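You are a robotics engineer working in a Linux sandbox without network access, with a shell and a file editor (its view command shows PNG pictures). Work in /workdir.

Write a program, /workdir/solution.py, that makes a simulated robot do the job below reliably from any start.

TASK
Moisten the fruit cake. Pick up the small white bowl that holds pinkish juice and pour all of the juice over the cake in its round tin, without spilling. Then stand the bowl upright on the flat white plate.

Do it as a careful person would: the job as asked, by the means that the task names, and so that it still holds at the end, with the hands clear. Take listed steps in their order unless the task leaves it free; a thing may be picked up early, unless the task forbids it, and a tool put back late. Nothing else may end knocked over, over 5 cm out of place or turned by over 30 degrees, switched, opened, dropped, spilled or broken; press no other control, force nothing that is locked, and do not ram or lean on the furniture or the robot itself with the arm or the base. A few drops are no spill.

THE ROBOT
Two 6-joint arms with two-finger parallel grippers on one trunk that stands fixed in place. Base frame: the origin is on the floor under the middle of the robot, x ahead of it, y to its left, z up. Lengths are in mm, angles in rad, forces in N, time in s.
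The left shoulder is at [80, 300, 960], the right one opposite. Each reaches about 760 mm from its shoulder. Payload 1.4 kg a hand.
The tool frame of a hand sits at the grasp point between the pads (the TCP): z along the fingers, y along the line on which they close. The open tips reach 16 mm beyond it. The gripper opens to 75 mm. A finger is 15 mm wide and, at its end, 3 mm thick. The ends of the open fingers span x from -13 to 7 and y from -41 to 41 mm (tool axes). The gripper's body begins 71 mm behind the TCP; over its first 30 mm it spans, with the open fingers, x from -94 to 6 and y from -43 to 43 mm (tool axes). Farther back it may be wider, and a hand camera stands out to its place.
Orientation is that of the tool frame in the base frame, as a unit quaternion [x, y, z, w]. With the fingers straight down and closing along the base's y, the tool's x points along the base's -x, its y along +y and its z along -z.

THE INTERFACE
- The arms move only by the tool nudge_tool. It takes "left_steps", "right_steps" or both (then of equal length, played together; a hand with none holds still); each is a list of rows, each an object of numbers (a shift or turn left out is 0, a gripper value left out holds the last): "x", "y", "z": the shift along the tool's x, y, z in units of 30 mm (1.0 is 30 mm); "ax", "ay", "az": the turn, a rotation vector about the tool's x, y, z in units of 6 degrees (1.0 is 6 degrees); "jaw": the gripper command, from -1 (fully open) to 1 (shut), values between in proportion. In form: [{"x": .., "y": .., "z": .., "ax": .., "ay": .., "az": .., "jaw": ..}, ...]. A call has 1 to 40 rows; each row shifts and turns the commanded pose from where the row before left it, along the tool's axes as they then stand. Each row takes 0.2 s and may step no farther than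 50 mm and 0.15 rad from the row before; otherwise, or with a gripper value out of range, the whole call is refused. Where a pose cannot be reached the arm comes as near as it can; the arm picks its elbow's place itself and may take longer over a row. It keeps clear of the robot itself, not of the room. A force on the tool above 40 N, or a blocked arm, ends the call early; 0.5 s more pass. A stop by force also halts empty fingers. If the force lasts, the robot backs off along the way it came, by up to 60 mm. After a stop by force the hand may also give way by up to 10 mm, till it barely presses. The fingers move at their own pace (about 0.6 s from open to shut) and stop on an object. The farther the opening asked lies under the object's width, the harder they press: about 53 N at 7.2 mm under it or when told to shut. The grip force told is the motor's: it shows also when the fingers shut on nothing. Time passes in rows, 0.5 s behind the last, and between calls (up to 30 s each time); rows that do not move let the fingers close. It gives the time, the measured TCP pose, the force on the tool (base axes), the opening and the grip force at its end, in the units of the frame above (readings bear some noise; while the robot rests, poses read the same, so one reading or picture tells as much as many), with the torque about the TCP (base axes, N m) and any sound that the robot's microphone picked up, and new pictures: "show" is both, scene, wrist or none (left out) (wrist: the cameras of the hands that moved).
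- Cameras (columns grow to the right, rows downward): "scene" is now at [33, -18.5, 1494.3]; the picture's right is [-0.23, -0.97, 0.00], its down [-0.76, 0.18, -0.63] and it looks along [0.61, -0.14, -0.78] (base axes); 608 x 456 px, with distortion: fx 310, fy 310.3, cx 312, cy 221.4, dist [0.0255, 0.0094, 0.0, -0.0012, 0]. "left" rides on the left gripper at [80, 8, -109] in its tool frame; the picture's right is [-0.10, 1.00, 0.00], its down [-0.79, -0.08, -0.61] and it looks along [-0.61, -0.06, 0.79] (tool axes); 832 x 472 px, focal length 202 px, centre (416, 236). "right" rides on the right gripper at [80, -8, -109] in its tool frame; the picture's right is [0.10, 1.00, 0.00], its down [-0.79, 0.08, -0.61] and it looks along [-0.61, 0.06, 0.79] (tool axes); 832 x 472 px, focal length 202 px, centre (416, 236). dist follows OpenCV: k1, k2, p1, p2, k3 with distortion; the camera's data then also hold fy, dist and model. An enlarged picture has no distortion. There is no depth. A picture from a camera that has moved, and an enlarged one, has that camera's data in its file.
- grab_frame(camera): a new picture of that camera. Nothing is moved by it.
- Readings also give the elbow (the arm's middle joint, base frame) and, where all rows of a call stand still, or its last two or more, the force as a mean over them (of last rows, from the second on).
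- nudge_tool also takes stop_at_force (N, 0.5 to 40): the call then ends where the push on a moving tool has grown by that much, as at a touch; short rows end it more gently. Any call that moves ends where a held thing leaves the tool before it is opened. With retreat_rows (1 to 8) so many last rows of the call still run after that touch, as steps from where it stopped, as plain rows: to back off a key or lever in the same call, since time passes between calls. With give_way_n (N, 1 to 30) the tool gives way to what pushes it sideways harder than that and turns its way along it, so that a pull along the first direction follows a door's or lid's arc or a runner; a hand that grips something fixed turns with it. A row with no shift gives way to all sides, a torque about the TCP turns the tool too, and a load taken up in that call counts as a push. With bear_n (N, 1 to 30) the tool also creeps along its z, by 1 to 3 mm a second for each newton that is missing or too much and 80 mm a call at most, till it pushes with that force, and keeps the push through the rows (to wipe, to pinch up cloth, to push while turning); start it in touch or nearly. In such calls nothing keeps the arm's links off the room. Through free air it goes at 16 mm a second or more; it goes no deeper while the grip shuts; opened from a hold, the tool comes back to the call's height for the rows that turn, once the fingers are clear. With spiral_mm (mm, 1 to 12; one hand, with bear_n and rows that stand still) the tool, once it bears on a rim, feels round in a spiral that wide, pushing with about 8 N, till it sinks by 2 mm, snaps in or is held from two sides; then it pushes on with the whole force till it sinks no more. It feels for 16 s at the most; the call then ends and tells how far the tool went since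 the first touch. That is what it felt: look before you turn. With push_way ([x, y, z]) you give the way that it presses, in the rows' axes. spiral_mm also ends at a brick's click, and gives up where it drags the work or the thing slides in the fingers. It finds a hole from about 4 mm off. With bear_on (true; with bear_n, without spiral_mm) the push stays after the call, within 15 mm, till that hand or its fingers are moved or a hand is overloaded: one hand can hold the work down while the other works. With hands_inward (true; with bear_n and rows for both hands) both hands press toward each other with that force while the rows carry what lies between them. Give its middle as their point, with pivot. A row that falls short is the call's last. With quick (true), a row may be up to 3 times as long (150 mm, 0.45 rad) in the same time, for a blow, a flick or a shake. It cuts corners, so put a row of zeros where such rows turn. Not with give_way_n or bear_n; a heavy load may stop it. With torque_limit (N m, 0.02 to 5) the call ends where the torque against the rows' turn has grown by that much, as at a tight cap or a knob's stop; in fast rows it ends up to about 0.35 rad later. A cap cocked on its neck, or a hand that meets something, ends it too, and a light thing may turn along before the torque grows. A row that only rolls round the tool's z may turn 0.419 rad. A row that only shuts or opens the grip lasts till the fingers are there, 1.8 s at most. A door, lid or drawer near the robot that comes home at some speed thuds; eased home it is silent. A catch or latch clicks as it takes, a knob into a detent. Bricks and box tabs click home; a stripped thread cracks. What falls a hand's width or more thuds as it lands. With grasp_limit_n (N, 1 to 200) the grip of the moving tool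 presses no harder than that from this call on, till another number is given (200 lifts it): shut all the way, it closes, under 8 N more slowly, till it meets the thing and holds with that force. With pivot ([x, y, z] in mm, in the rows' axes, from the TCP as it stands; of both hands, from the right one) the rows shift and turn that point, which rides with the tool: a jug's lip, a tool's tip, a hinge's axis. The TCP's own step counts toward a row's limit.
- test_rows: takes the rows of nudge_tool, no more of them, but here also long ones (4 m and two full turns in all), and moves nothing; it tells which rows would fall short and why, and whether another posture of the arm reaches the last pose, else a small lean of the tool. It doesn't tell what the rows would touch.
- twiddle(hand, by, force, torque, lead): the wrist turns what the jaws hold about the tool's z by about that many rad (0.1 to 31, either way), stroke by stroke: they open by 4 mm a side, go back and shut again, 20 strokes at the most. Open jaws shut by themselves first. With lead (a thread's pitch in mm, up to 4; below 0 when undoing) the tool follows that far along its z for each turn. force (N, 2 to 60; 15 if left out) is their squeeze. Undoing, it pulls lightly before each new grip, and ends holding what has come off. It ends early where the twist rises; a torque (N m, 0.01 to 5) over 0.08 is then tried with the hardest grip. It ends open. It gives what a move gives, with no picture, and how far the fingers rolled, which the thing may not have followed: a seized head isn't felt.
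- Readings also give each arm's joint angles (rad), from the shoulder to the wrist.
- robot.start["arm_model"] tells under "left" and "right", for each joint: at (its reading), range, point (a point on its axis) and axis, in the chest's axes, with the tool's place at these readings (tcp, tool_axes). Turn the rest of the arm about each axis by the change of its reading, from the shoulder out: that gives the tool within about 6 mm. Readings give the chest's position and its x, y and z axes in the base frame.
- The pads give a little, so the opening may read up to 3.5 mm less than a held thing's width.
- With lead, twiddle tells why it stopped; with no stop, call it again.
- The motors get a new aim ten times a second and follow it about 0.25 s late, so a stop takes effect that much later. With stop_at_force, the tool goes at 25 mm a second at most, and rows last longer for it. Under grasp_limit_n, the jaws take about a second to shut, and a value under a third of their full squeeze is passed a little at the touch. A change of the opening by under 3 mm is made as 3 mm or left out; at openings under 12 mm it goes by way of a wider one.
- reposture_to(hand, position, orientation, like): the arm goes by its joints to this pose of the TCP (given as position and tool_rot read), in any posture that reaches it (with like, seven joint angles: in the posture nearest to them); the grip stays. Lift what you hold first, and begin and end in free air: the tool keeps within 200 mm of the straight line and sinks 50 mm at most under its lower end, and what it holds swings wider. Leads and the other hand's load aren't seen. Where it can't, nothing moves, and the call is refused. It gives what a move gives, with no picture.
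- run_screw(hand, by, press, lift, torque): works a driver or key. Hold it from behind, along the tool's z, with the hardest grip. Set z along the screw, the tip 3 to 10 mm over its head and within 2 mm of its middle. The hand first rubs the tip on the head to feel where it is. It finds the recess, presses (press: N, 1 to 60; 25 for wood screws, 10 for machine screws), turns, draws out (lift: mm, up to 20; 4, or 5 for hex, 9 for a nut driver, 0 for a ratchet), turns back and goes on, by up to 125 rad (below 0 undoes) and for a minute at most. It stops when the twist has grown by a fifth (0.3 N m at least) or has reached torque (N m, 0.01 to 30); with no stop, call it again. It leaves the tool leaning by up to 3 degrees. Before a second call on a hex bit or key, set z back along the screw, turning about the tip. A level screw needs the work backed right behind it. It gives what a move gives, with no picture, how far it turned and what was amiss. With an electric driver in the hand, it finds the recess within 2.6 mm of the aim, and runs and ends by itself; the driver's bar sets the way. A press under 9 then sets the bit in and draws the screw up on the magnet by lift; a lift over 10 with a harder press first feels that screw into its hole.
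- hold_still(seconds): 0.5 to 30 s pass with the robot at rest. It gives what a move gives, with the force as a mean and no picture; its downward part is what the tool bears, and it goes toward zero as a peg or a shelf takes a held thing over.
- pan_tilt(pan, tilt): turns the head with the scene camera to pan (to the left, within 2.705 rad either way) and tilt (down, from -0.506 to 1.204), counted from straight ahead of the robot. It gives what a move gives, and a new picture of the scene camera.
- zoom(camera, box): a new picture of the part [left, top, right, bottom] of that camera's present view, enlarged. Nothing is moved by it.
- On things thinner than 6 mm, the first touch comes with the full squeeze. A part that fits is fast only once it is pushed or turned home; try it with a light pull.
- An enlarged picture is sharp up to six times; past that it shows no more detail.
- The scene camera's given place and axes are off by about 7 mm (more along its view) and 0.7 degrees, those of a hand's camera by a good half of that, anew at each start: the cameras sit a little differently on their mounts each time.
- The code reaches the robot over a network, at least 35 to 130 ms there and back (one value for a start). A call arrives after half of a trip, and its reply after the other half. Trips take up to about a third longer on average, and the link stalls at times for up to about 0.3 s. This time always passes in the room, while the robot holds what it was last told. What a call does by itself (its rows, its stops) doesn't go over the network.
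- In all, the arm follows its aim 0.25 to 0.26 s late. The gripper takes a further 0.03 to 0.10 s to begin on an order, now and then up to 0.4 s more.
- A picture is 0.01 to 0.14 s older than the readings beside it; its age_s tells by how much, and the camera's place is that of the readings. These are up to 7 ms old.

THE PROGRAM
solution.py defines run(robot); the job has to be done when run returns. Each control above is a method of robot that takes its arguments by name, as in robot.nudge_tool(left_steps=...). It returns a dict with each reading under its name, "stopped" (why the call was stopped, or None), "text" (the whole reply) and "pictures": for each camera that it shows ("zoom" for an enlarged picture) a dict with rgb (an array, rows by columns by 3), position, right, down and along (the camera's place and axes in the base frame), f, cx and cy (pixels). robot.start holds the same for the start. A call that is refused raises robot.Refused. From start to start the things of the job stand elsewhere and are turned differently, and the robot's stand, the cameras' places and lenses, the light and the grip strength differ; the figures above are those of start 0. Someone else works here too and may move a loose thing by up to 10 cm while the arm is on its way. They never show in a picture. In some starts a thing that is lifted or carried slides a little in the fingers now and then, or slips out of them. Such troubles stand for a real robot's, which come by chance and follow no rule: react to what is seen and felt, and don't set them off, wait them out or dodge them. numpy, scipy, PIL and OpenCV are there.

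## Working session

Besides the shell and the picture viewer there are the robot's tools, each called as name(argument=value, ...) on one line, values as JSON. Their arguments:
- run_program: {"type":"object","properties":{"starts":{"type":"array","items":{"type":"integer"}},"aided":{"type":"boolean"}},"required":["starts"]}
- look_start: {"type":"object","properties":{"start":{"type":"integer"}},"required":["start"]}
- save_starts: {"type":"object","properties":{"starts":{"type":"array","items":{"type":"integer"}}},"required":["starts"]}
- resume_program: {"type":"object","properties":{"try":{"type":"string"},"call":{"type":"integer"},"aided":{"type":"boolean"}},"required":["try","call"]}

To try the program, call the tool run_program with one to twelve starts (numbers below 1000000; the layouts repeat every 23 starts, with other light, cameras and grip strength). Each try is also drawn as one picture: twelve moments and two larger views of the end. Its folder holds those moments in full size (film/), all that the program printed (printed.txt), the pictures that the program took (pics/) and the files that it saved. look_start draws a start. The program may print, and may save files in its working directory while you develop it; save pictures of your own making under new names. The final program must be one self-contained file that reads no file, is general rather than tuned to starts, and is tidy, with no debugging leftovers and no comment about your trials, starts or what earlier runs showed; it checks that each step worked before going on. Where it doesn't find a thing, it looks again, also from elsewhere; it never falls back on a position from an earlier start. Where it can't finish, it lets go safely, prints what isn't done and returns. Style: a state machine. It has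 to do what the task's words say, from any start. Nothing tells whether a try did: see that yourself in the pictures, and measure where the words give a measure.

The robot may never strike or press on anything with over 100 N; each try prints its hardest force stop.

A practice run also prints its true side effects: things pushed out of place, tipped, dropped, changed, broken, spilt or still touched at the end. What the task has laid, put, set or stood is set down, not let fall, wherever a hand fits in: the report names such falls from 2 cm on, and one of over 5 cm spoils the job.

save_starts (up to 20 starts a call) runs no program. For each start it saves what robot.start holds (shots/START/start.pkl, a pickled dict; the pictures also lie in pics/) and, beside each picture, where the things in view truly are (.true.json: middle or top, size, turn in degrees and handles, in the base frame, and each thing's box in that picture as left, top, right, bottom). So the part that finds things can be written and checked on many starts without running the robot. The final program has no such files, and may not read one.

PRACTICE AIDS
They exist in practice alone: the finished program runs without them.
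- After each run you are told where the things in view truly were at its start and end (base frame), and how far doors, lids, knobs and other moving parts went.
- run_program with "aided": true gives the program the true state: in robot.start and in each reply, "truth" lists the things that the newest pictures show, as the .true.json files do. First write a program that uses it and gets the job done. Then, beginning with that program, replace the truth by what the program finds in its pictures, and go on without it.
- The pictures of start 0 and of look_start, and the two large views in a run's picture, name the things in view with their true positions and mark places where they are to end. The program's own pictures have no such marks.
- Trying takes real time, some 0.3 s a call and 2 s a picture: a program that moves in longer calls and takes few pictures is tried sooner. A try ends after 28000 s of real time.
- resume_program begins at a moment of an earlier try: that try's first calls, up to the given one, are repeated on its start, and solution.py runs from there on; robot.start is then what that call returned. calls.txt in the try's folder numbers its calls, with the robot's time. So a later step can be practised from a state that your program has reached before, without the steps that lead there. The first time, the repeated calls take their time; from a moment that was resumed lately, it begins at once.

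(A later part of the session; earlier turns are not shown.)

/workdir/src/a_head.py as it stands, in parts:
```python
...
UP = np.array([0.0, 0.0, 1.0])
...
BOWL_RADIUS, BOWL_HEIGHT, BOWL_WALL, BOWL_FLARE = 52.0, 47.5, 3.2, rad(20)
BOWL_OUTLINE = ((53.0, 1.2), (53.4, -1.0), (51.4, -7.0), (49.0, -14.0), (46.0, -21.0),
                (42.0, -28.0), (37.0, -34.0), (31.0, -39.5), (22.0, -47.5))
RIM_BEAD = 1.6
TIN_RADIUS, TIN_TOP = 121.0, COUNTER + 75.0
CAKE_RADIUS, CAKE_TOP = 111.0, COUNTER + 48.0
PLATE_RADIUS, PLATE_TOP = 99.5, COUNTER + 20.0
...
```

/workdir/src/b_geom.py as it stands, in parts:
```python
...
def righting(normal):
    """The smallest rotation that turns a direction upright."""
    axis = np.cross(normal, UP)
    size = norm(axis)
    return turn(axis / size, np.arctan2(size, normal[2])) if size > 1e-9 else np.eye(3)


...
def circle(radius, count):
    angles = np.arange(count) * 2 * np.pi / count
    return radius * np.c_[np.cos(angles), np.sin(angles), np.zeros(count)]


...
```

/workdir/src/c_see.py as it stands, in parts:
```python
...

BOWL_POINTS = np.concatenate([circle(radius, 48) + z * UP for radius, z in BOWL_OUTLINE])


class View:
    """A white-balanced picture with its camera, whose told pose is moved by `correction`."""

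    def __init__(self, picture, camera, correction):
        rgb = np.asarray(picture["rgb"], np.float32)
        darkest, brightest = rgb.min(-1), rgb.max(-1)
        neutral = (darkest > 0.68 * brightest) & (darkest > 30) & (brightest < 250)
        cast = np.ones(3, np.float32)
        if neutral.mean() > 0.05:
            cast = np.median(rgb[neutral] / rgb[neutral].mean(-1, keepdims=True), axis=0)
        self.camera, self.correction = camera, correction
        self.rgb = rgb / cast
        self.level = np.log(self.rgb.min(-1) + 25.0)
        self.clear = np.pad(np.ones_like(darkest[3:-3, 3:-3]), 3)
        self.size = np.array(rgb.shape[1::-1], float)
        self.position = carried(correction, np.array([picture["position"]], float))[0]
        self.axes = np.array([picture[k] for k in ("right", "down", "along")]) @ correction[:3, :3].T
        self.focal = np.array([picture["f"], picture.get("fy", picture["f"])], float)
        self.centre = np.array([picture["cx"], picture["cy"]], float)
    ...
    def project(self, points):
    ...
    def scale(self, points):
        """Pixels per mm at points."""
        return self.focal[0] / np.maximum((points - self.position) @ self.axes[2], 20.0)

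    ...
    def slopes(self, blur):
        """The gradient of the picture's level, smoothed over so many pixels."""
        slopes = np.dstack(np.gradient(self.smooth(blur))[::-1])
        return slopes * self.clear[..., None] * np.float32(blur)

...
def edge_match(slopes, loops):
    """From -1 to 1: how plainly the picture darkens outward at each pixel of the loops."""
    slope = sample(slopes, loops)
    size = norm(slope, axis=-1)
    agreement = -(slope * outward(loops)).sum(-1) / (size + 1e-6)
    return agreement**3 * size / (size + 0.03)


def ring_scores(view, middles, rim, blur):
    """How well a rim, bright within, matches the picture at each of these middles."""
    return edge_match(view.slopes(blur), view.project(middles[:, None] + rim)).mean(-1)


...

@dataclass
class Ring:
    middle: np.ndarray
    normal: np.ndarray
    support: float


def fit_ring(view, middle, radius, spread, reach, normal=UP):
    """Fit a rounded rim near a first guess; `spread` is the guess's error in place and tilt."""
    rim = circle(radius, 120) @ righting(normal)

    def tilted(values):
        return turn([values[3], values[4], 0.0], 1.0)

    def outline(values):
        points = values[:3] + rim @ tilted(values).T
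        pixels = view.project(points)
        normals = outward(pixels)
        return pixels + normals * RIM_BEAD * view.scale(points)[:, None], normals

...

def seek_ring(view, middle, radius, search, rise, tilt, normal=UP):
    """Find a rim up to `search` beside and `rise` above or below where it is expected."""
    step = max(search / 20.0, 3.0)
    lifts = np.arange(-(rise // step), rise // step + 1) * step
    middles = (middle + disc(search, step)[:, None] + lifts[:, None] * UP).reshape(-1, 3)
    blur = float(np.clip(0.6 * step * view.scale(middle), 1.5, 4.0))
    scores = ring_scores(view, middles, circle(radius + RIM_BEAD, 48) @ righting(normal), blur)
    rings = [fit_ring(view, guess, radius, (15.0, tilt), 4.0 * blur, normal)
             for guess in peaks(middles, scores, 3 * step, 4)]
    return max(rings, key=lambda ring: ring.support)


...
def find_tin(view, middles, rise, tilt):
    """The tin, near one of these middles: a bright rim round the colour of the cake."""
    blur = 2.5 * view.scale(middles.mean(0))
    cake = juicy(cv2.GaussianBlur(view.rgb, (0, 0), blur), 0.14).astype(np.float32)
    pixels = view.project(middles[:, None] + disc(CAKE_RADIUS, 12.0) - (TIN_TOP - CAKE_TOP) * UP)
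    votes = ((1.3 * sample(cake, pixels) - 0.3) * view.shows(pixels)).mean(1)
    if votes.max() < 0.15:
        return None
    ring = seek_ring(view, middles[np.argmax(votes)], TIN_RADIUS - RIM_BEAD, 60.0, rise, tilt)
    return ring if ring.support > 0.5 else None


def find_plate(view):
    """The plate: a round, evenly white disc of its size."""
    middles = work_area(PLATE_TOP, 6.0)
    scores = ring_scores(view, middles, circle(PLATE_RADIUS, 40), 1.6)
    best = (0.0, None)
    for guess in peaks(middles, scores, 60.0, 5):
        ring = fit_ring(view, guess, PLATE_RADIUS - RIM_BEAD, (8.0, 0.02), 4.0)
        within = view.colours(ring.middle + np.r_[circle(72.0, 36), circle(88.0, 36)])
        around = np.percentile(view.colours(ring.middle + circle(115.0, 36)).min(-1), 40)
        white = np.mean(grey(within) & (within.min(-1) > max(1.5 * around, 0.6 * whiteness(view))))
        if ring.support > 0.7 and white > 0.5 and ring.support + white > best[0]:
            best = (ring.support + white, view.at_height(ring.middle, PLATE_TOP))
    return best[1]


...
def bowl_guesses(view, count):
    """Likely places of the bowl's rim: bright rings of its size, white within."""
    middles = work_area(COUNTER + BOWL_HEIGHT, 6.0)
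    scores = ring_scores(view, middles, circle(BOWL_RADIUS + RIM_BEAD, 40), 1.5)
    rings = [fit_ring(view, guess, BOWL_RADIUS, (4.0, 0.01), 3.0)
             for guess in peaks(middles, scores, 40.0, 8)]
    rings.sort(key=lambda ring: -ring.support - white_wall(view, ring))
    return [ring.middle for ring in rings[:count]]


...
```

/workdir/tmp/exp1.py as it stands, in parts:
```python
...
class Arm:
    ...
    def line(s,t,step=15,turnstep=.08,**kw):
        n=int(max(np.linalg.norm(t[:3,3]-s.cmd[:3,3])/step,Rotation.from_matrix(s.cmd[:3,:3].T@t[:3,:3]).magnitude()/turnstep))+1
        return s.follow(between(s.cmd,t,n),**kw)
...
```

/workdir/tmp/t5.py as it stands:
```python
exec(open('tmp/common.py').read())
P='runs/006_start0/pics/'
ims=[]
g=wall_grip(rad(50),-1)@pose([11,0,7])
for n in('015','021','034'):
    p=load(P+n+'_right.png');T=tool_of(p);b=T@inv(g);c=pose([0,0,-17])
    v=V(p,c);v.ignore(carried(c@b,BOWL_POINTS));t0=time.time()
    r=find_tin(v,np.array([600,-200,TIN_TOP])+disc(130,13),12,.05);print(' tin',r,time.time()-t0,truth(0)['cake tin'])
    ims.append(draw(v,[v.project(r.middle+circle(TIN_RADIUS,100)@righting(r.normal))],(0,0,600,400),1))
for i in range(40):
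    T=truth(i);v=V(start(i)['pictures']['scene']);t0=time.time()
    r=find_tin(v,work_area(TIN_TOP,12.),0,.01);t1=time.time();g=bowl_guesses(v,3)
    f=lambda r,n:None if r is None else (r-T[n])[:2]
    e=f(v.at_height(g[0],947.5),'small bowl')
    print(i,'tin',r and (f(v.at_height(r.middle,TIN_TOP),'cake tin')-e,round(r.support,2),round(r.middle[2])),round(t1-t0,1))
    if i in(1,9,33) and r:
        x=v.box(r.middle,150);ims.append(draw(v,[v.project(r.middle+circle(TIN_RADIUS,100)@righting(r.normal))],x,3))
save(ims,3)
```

View /workdir/tmp/o.png

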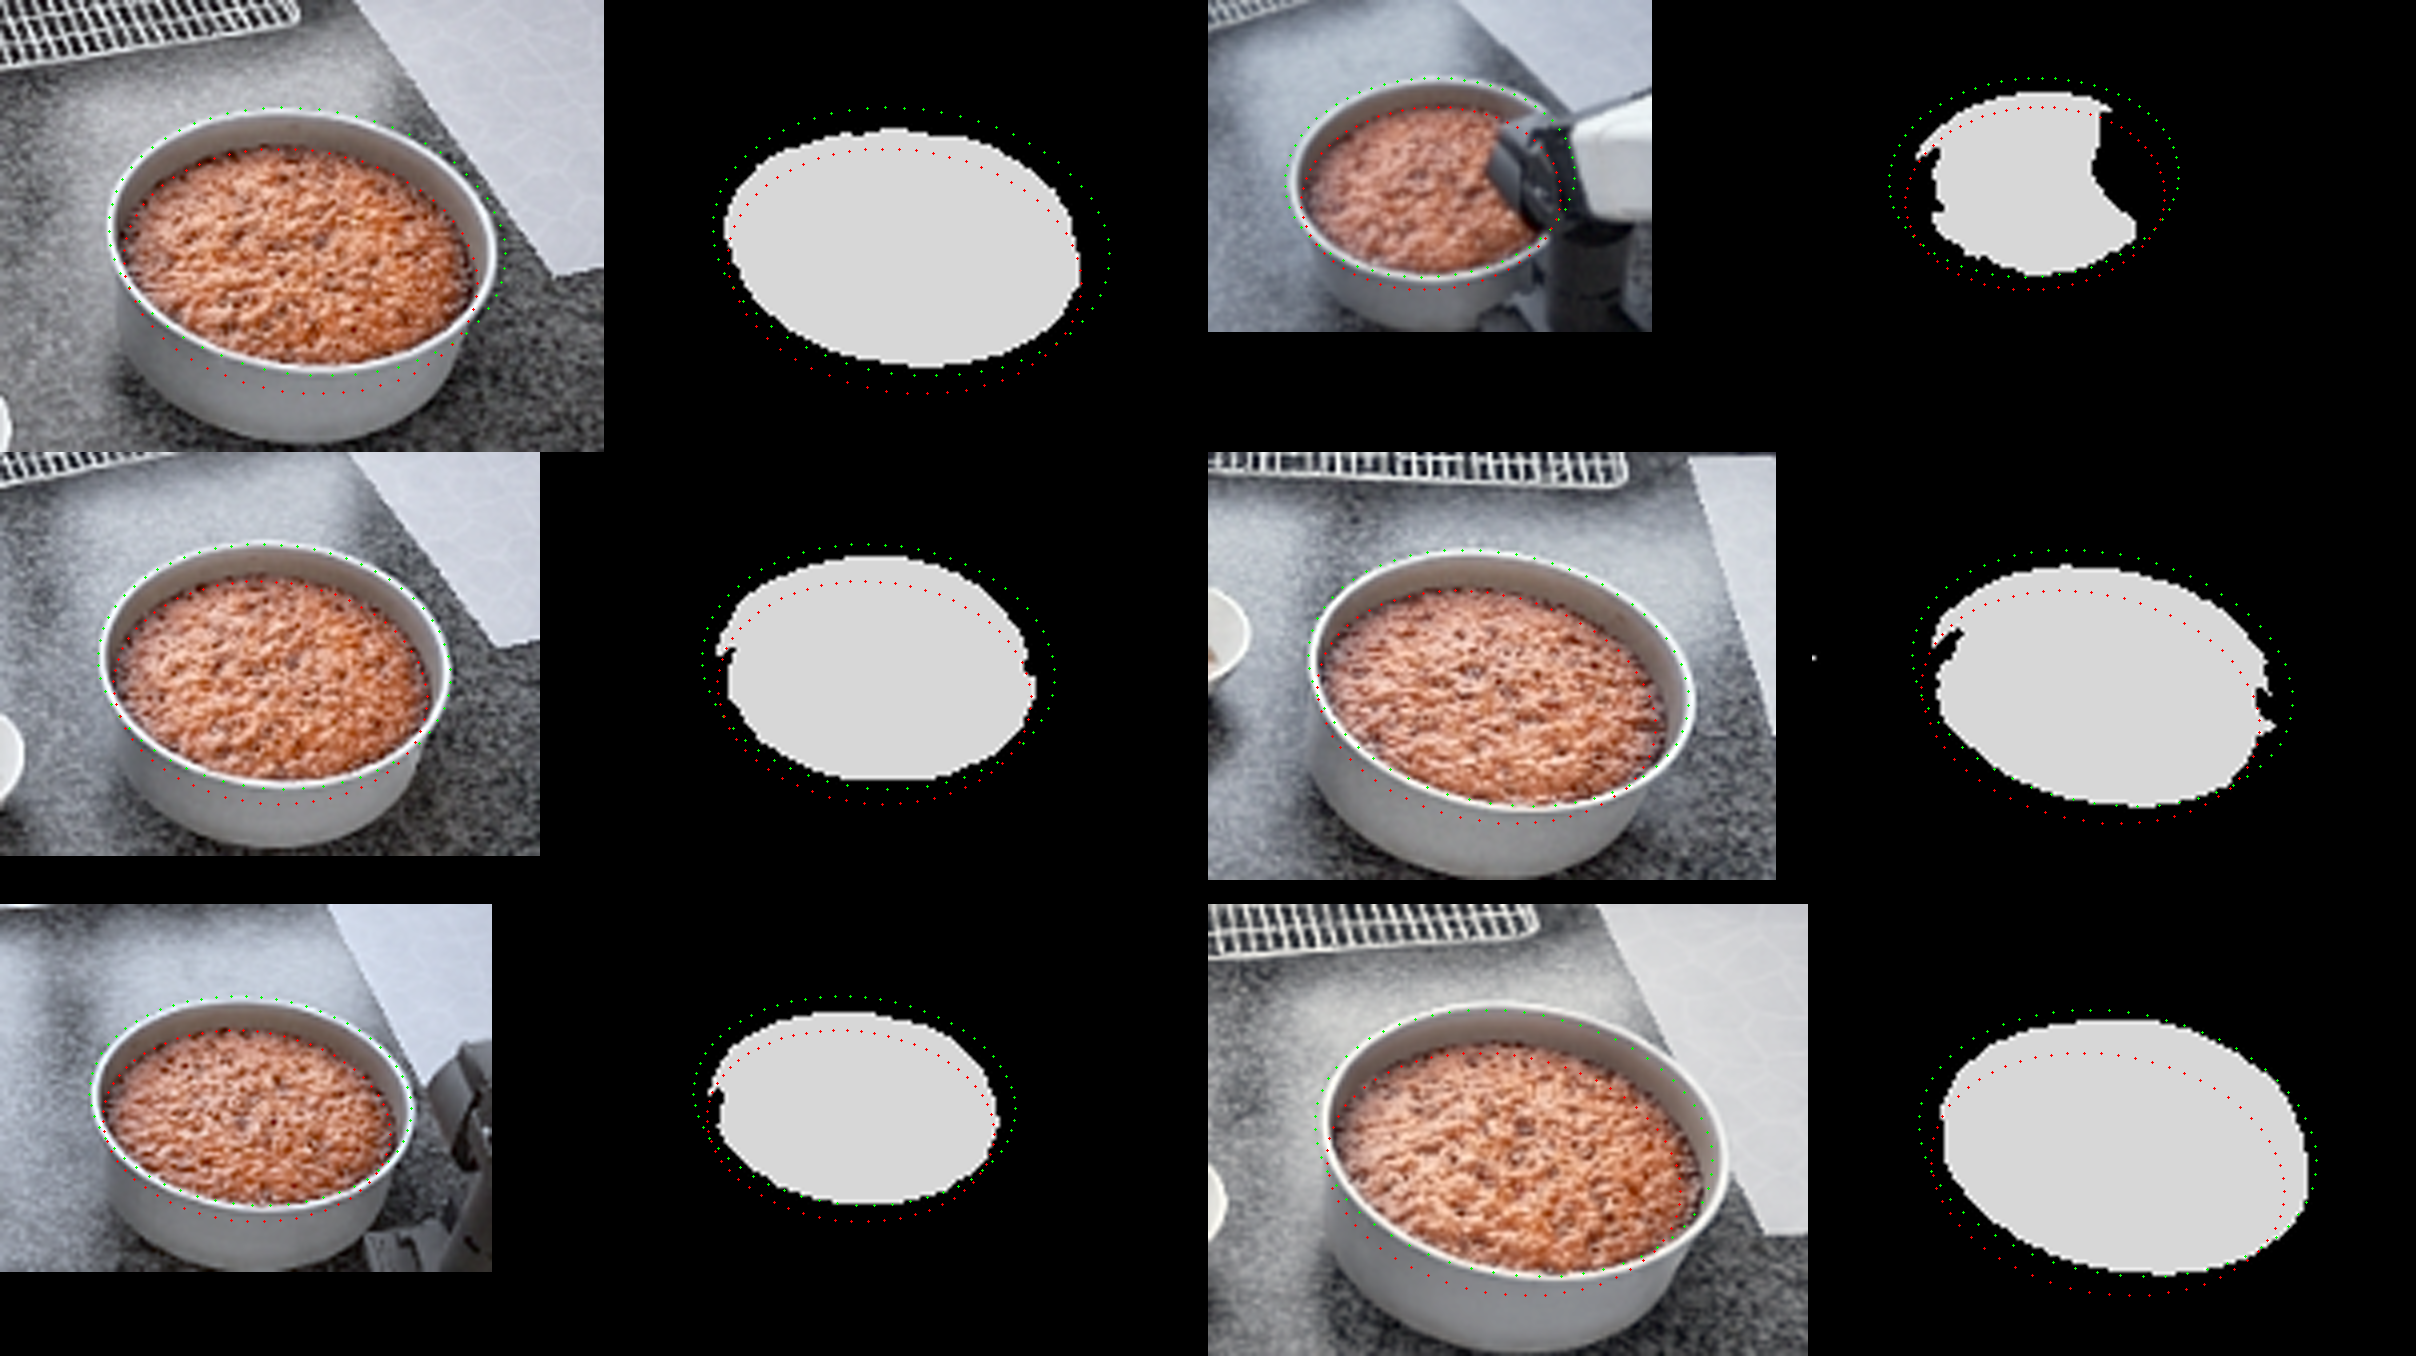

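```bash
cd /workdir && python3 - <<'EOF'
s=open('src/c_see.py').read()
def rep(a,b,n=1):
    global s
    assert s.count(a)>=1,a
    s=s.replace(a,b)
rep('''BOWL_POINTS = np.concatenate([circle(radius, 48) + z * UP for radius, z in BOWL_OUTLINE])
''','''BOWL_POINTS = np.concatenate([circle(radius, 48) + z * UP for radius, z in BOWL_OUTLINE])


@dataclass
class Rim:
    """A bright, rounded rim. The edge that shows best lies `bead` outside of its middle line."""
    radius: float
    bead: float


BOWL_RIM, PLATE_RIM = Rim(BOWL_RADIUS, 1.6), Rim(PLATE_RADIUS - 1.6, 1.6)
TIN_RIM = Rim(TIN_RADIUS - 2.2, -2.2)


@dataclass
class Ring:
    """A rim as it is seen, with the share of it that edges bear out."""
    middle: np.ndarray
    normal: np.ndarray
    support: float
''')
rep('''@dataclass
class Ring:
    middle: np.ndarray
    normal: np.ndarray
    support: float


def fit_ring(view, middle, radius, spread, reach, normal=UP):
    """Fit a rounded rim near a first guess; `spread` is the guess's error in place and tilt."""
    rim = circle(radius, 120) @ righting(normal)
''','''def fit_ring(view, middle, rim, spread, reach, normal=UP):
    """Fit a rim near a first guess; `spread` is the guess's error in place and tilt."""
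    loop = circle(rim.radius, 120) @ righting(normal)
''')
rep("points = values[:3] + rim @ tilted(values).T","points = values[:3] + loop @ tilted(values).T")
rep("return pixels + normals * RIM_BEAD * view.scale(points)[:, None], normals","return (pixels + normals * rim.bead * view.scale(points)[:, None],\n                normals * np.sign(rim.bead))")
rep('''def ring_scores(view, middles, rim, blur):
    """How well a rim, bright within, matches the picture at each of these middles."""
    return edge_match(view.slopes(blur), view.project(middles[:, None] + rim)).mean(-1)
''','''def ring_scores(view, middles, rim, blur, normal=UP):
    """How well a rim matches the picture at each of these middles."""
    loops = view.project(middles[:, None] + circle(rim.radius + rim.bead, 44) @ righting(normal))
    return np.sign(rim.bead) * edge_match(view.slopes(blur), loops).mean(-1)
''')
rep("def seek_ring(view, middle, radius, search","def seek_ring(view, middle, rim, search")
rep("ring_scores(view, middles, circle(radius + RIM_BEAD, 48) @ righting(normal), blur)","ring_scores(view, middles, rim, blur, normal)")
rep("fit_ring(view, guess, radius, (15.0","fit_ring(view, guess, rim, (15.0")
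rep("TIN_RADIUS - RIM_BEAD, 60.0","TIN_RIM, 60.0")
rep("ring_scores(view, middles, circle(PLATE_RADIUS, 40), 1.6)","ring_scores(view, middles, PLATE_RIM, 1.6)")
rep("PLATE_RADIUS - RIM_BEAD, (8.0","PLATE_RIM, (8.0")
rep("ring_scores(view, middles, circle(BOWL_RADIUS + RIM_BEAD, 40), 1.5)","ring_scores(view, middles, BOWL_RIM, 1.5)")
rep("fit_ring(view, guess, BOWL_RADIUS,","fit_ring(view, guess, BOWL_RIM,")
open('src/c_see.py','w').write(s)
s=open('src/a_head.py').read();rep("RIM_BEAD = 1.6\n","");open('src/a_head.py','w').write(s)
EOF
sed -i 's/    ims.append(draw(v,\[v.project(r.middle+circle(TIN_RADIUS,100)@righting(r.normal))\],(0,0,600,400),1))/    if r: ims.append(draw(v,[v.project(r.middle+circle(TIN_RIM.radius,100)@righting(r.normal))],(0,0,600,400),1))/' tmp/t5.py; python3 tmp/t5.py
```

```text
 tin Ring(middle=array([ 569.7, -278.1,  969.5]), normal=array([-0.,  0.,  1.]), support=np.float64(0.9444444444444444)) 0.5312814712524414 [ 567. -279.  937.]
 tin Ring(middle=array([ 574.2, -284. ,  969.8]), normal=array([-0.1,  0. ,  1. ]), support=np.float64(0.962962962962963)) 0.4886031150817871 [ 567. -279.  937.]
 tin Ring(middle=array([ 569.5, -275.8,  969.9]), normal=array([-0.,  0.,  1.]), support=np.float64(1.0)) 0.5140385627746582 [ 567. -279.  937.]
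0 tin (array([0.8, 3.8]), np.float64(1.0), 960) 0.4
1 tin (array([-5.2, -4.4]), np.float64(0.92), 972) 0.4
2 tin (array([-2.8,  1.7]), np.float64(1.0), 960) 0.5
3 tin (array([-1.6,  3.3]), np.float64(1.0), 954) 0.4
4 tin (array([ 1.2, -0. ]), np.float64(1.0), 967) 0.6
5 tin (array([-2.1,  1.2]), np.float64(1.0), 959) 0.4
6 tin (array([-2.6, -1.8]), np.float64(1.0), 968) 0.5
7 tin (array([ 0.2, -0.3]), np.float64(1.0), 962) 0.4
8 tin (array([-6.5, -1.1]), np.float64(1.0), 965) 0.5
9 tin (array([-3.1, -1.8]), np.float64(1.0), 973) 0.4
10 tin (array([-2.5, -2.3]), np.float64(1.0), 972) 0.5
11 tin (array([ 1.7, -3.6]), np.float64(1.0), 970) 0.6
12 tin (array([-4.5, -0.8]), np.float64(1.0), 964) 0.5
13 tin (array([ 1. , -1.4]), np.float64(0.99), 963) 0.4
14 tin (array([-4.6,  5.9]), np.float64(0.94), 951) 0.5
15 tin (array([-4.8, -0.7]), np.float64(1.0), 967) 0.4
16 tin (array([-3.2,  2.5]), np.float64(1.0), 958) 0.5
17 tin (array([-1.5,  3.6]), np.float64(1.0), 958) 0.4
18 tin (array([-1.5,  8. ]), np.float64(0.98), 950) 0.6
19 tin (array([-2.8, -0.8]), np.float64(1.0), 964) 0.4
20 tin (array([-3.9, -0.4]), np.float64(1.0), 961) 0.5
21 tin (array([1.6, 1.4]), np.float64(1.0), 961) 0.4
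22 tin (array([-1.9, -0.2]), np.float64(1.0), 968) 0.5
23 tin (array([-6.7,  1.5]), np.float64(1.0), 958) 0.4
24 tin (array([-3.9, -2. ]), np.float64(0.86), 968) 0.8
25 tin (array([-5.4, -2.1]), np.float64(1.0), 975) 0.4
26 tin (array([-0.6,  1.6]), np.float64(1.0), 963) 0.6
27 tin (array([2.5, 6.3]), np.float64(1.0), 950) 0.5
28 tin (array([-3.4,  1.9]), np.float64(1.0), 956) 0.5
29 tin (array([-1.3,  3.9]), np.float64(1.0), 953) 0.4
30 tin (array([0.4, 2.6]), np.float64(1.0), 956) 0.5
31 tin (array([0. , 4.9]), np.float64(1.0), 955) 0.5
32 tin (array([-7.3, -1.5]), np.float64(1.0), 971) 0.5
33 tin (array([ 1.6, -7.5]), np.float64(1.0), 984) 0.4
34 tin (array([-5.4, -3.1]), np.float64(1.0), 972) 0.6
35 tin (array([-2.9,  4.3]), np.float64(1.0), 953) 0.4
36 tin (array([-0.3,  4.2]), np.float64(1.0), 954) 0.5
37 tin (array([-2.8, -3.1]), np.float64(0.96), 962) 0.4
38 tin (array([-3.8, -2.3]), np.float64(1.0), 966) 0.6
39 tin (array([-6.8,  2.2]), np.float64(1.0), 958) 0.5
```

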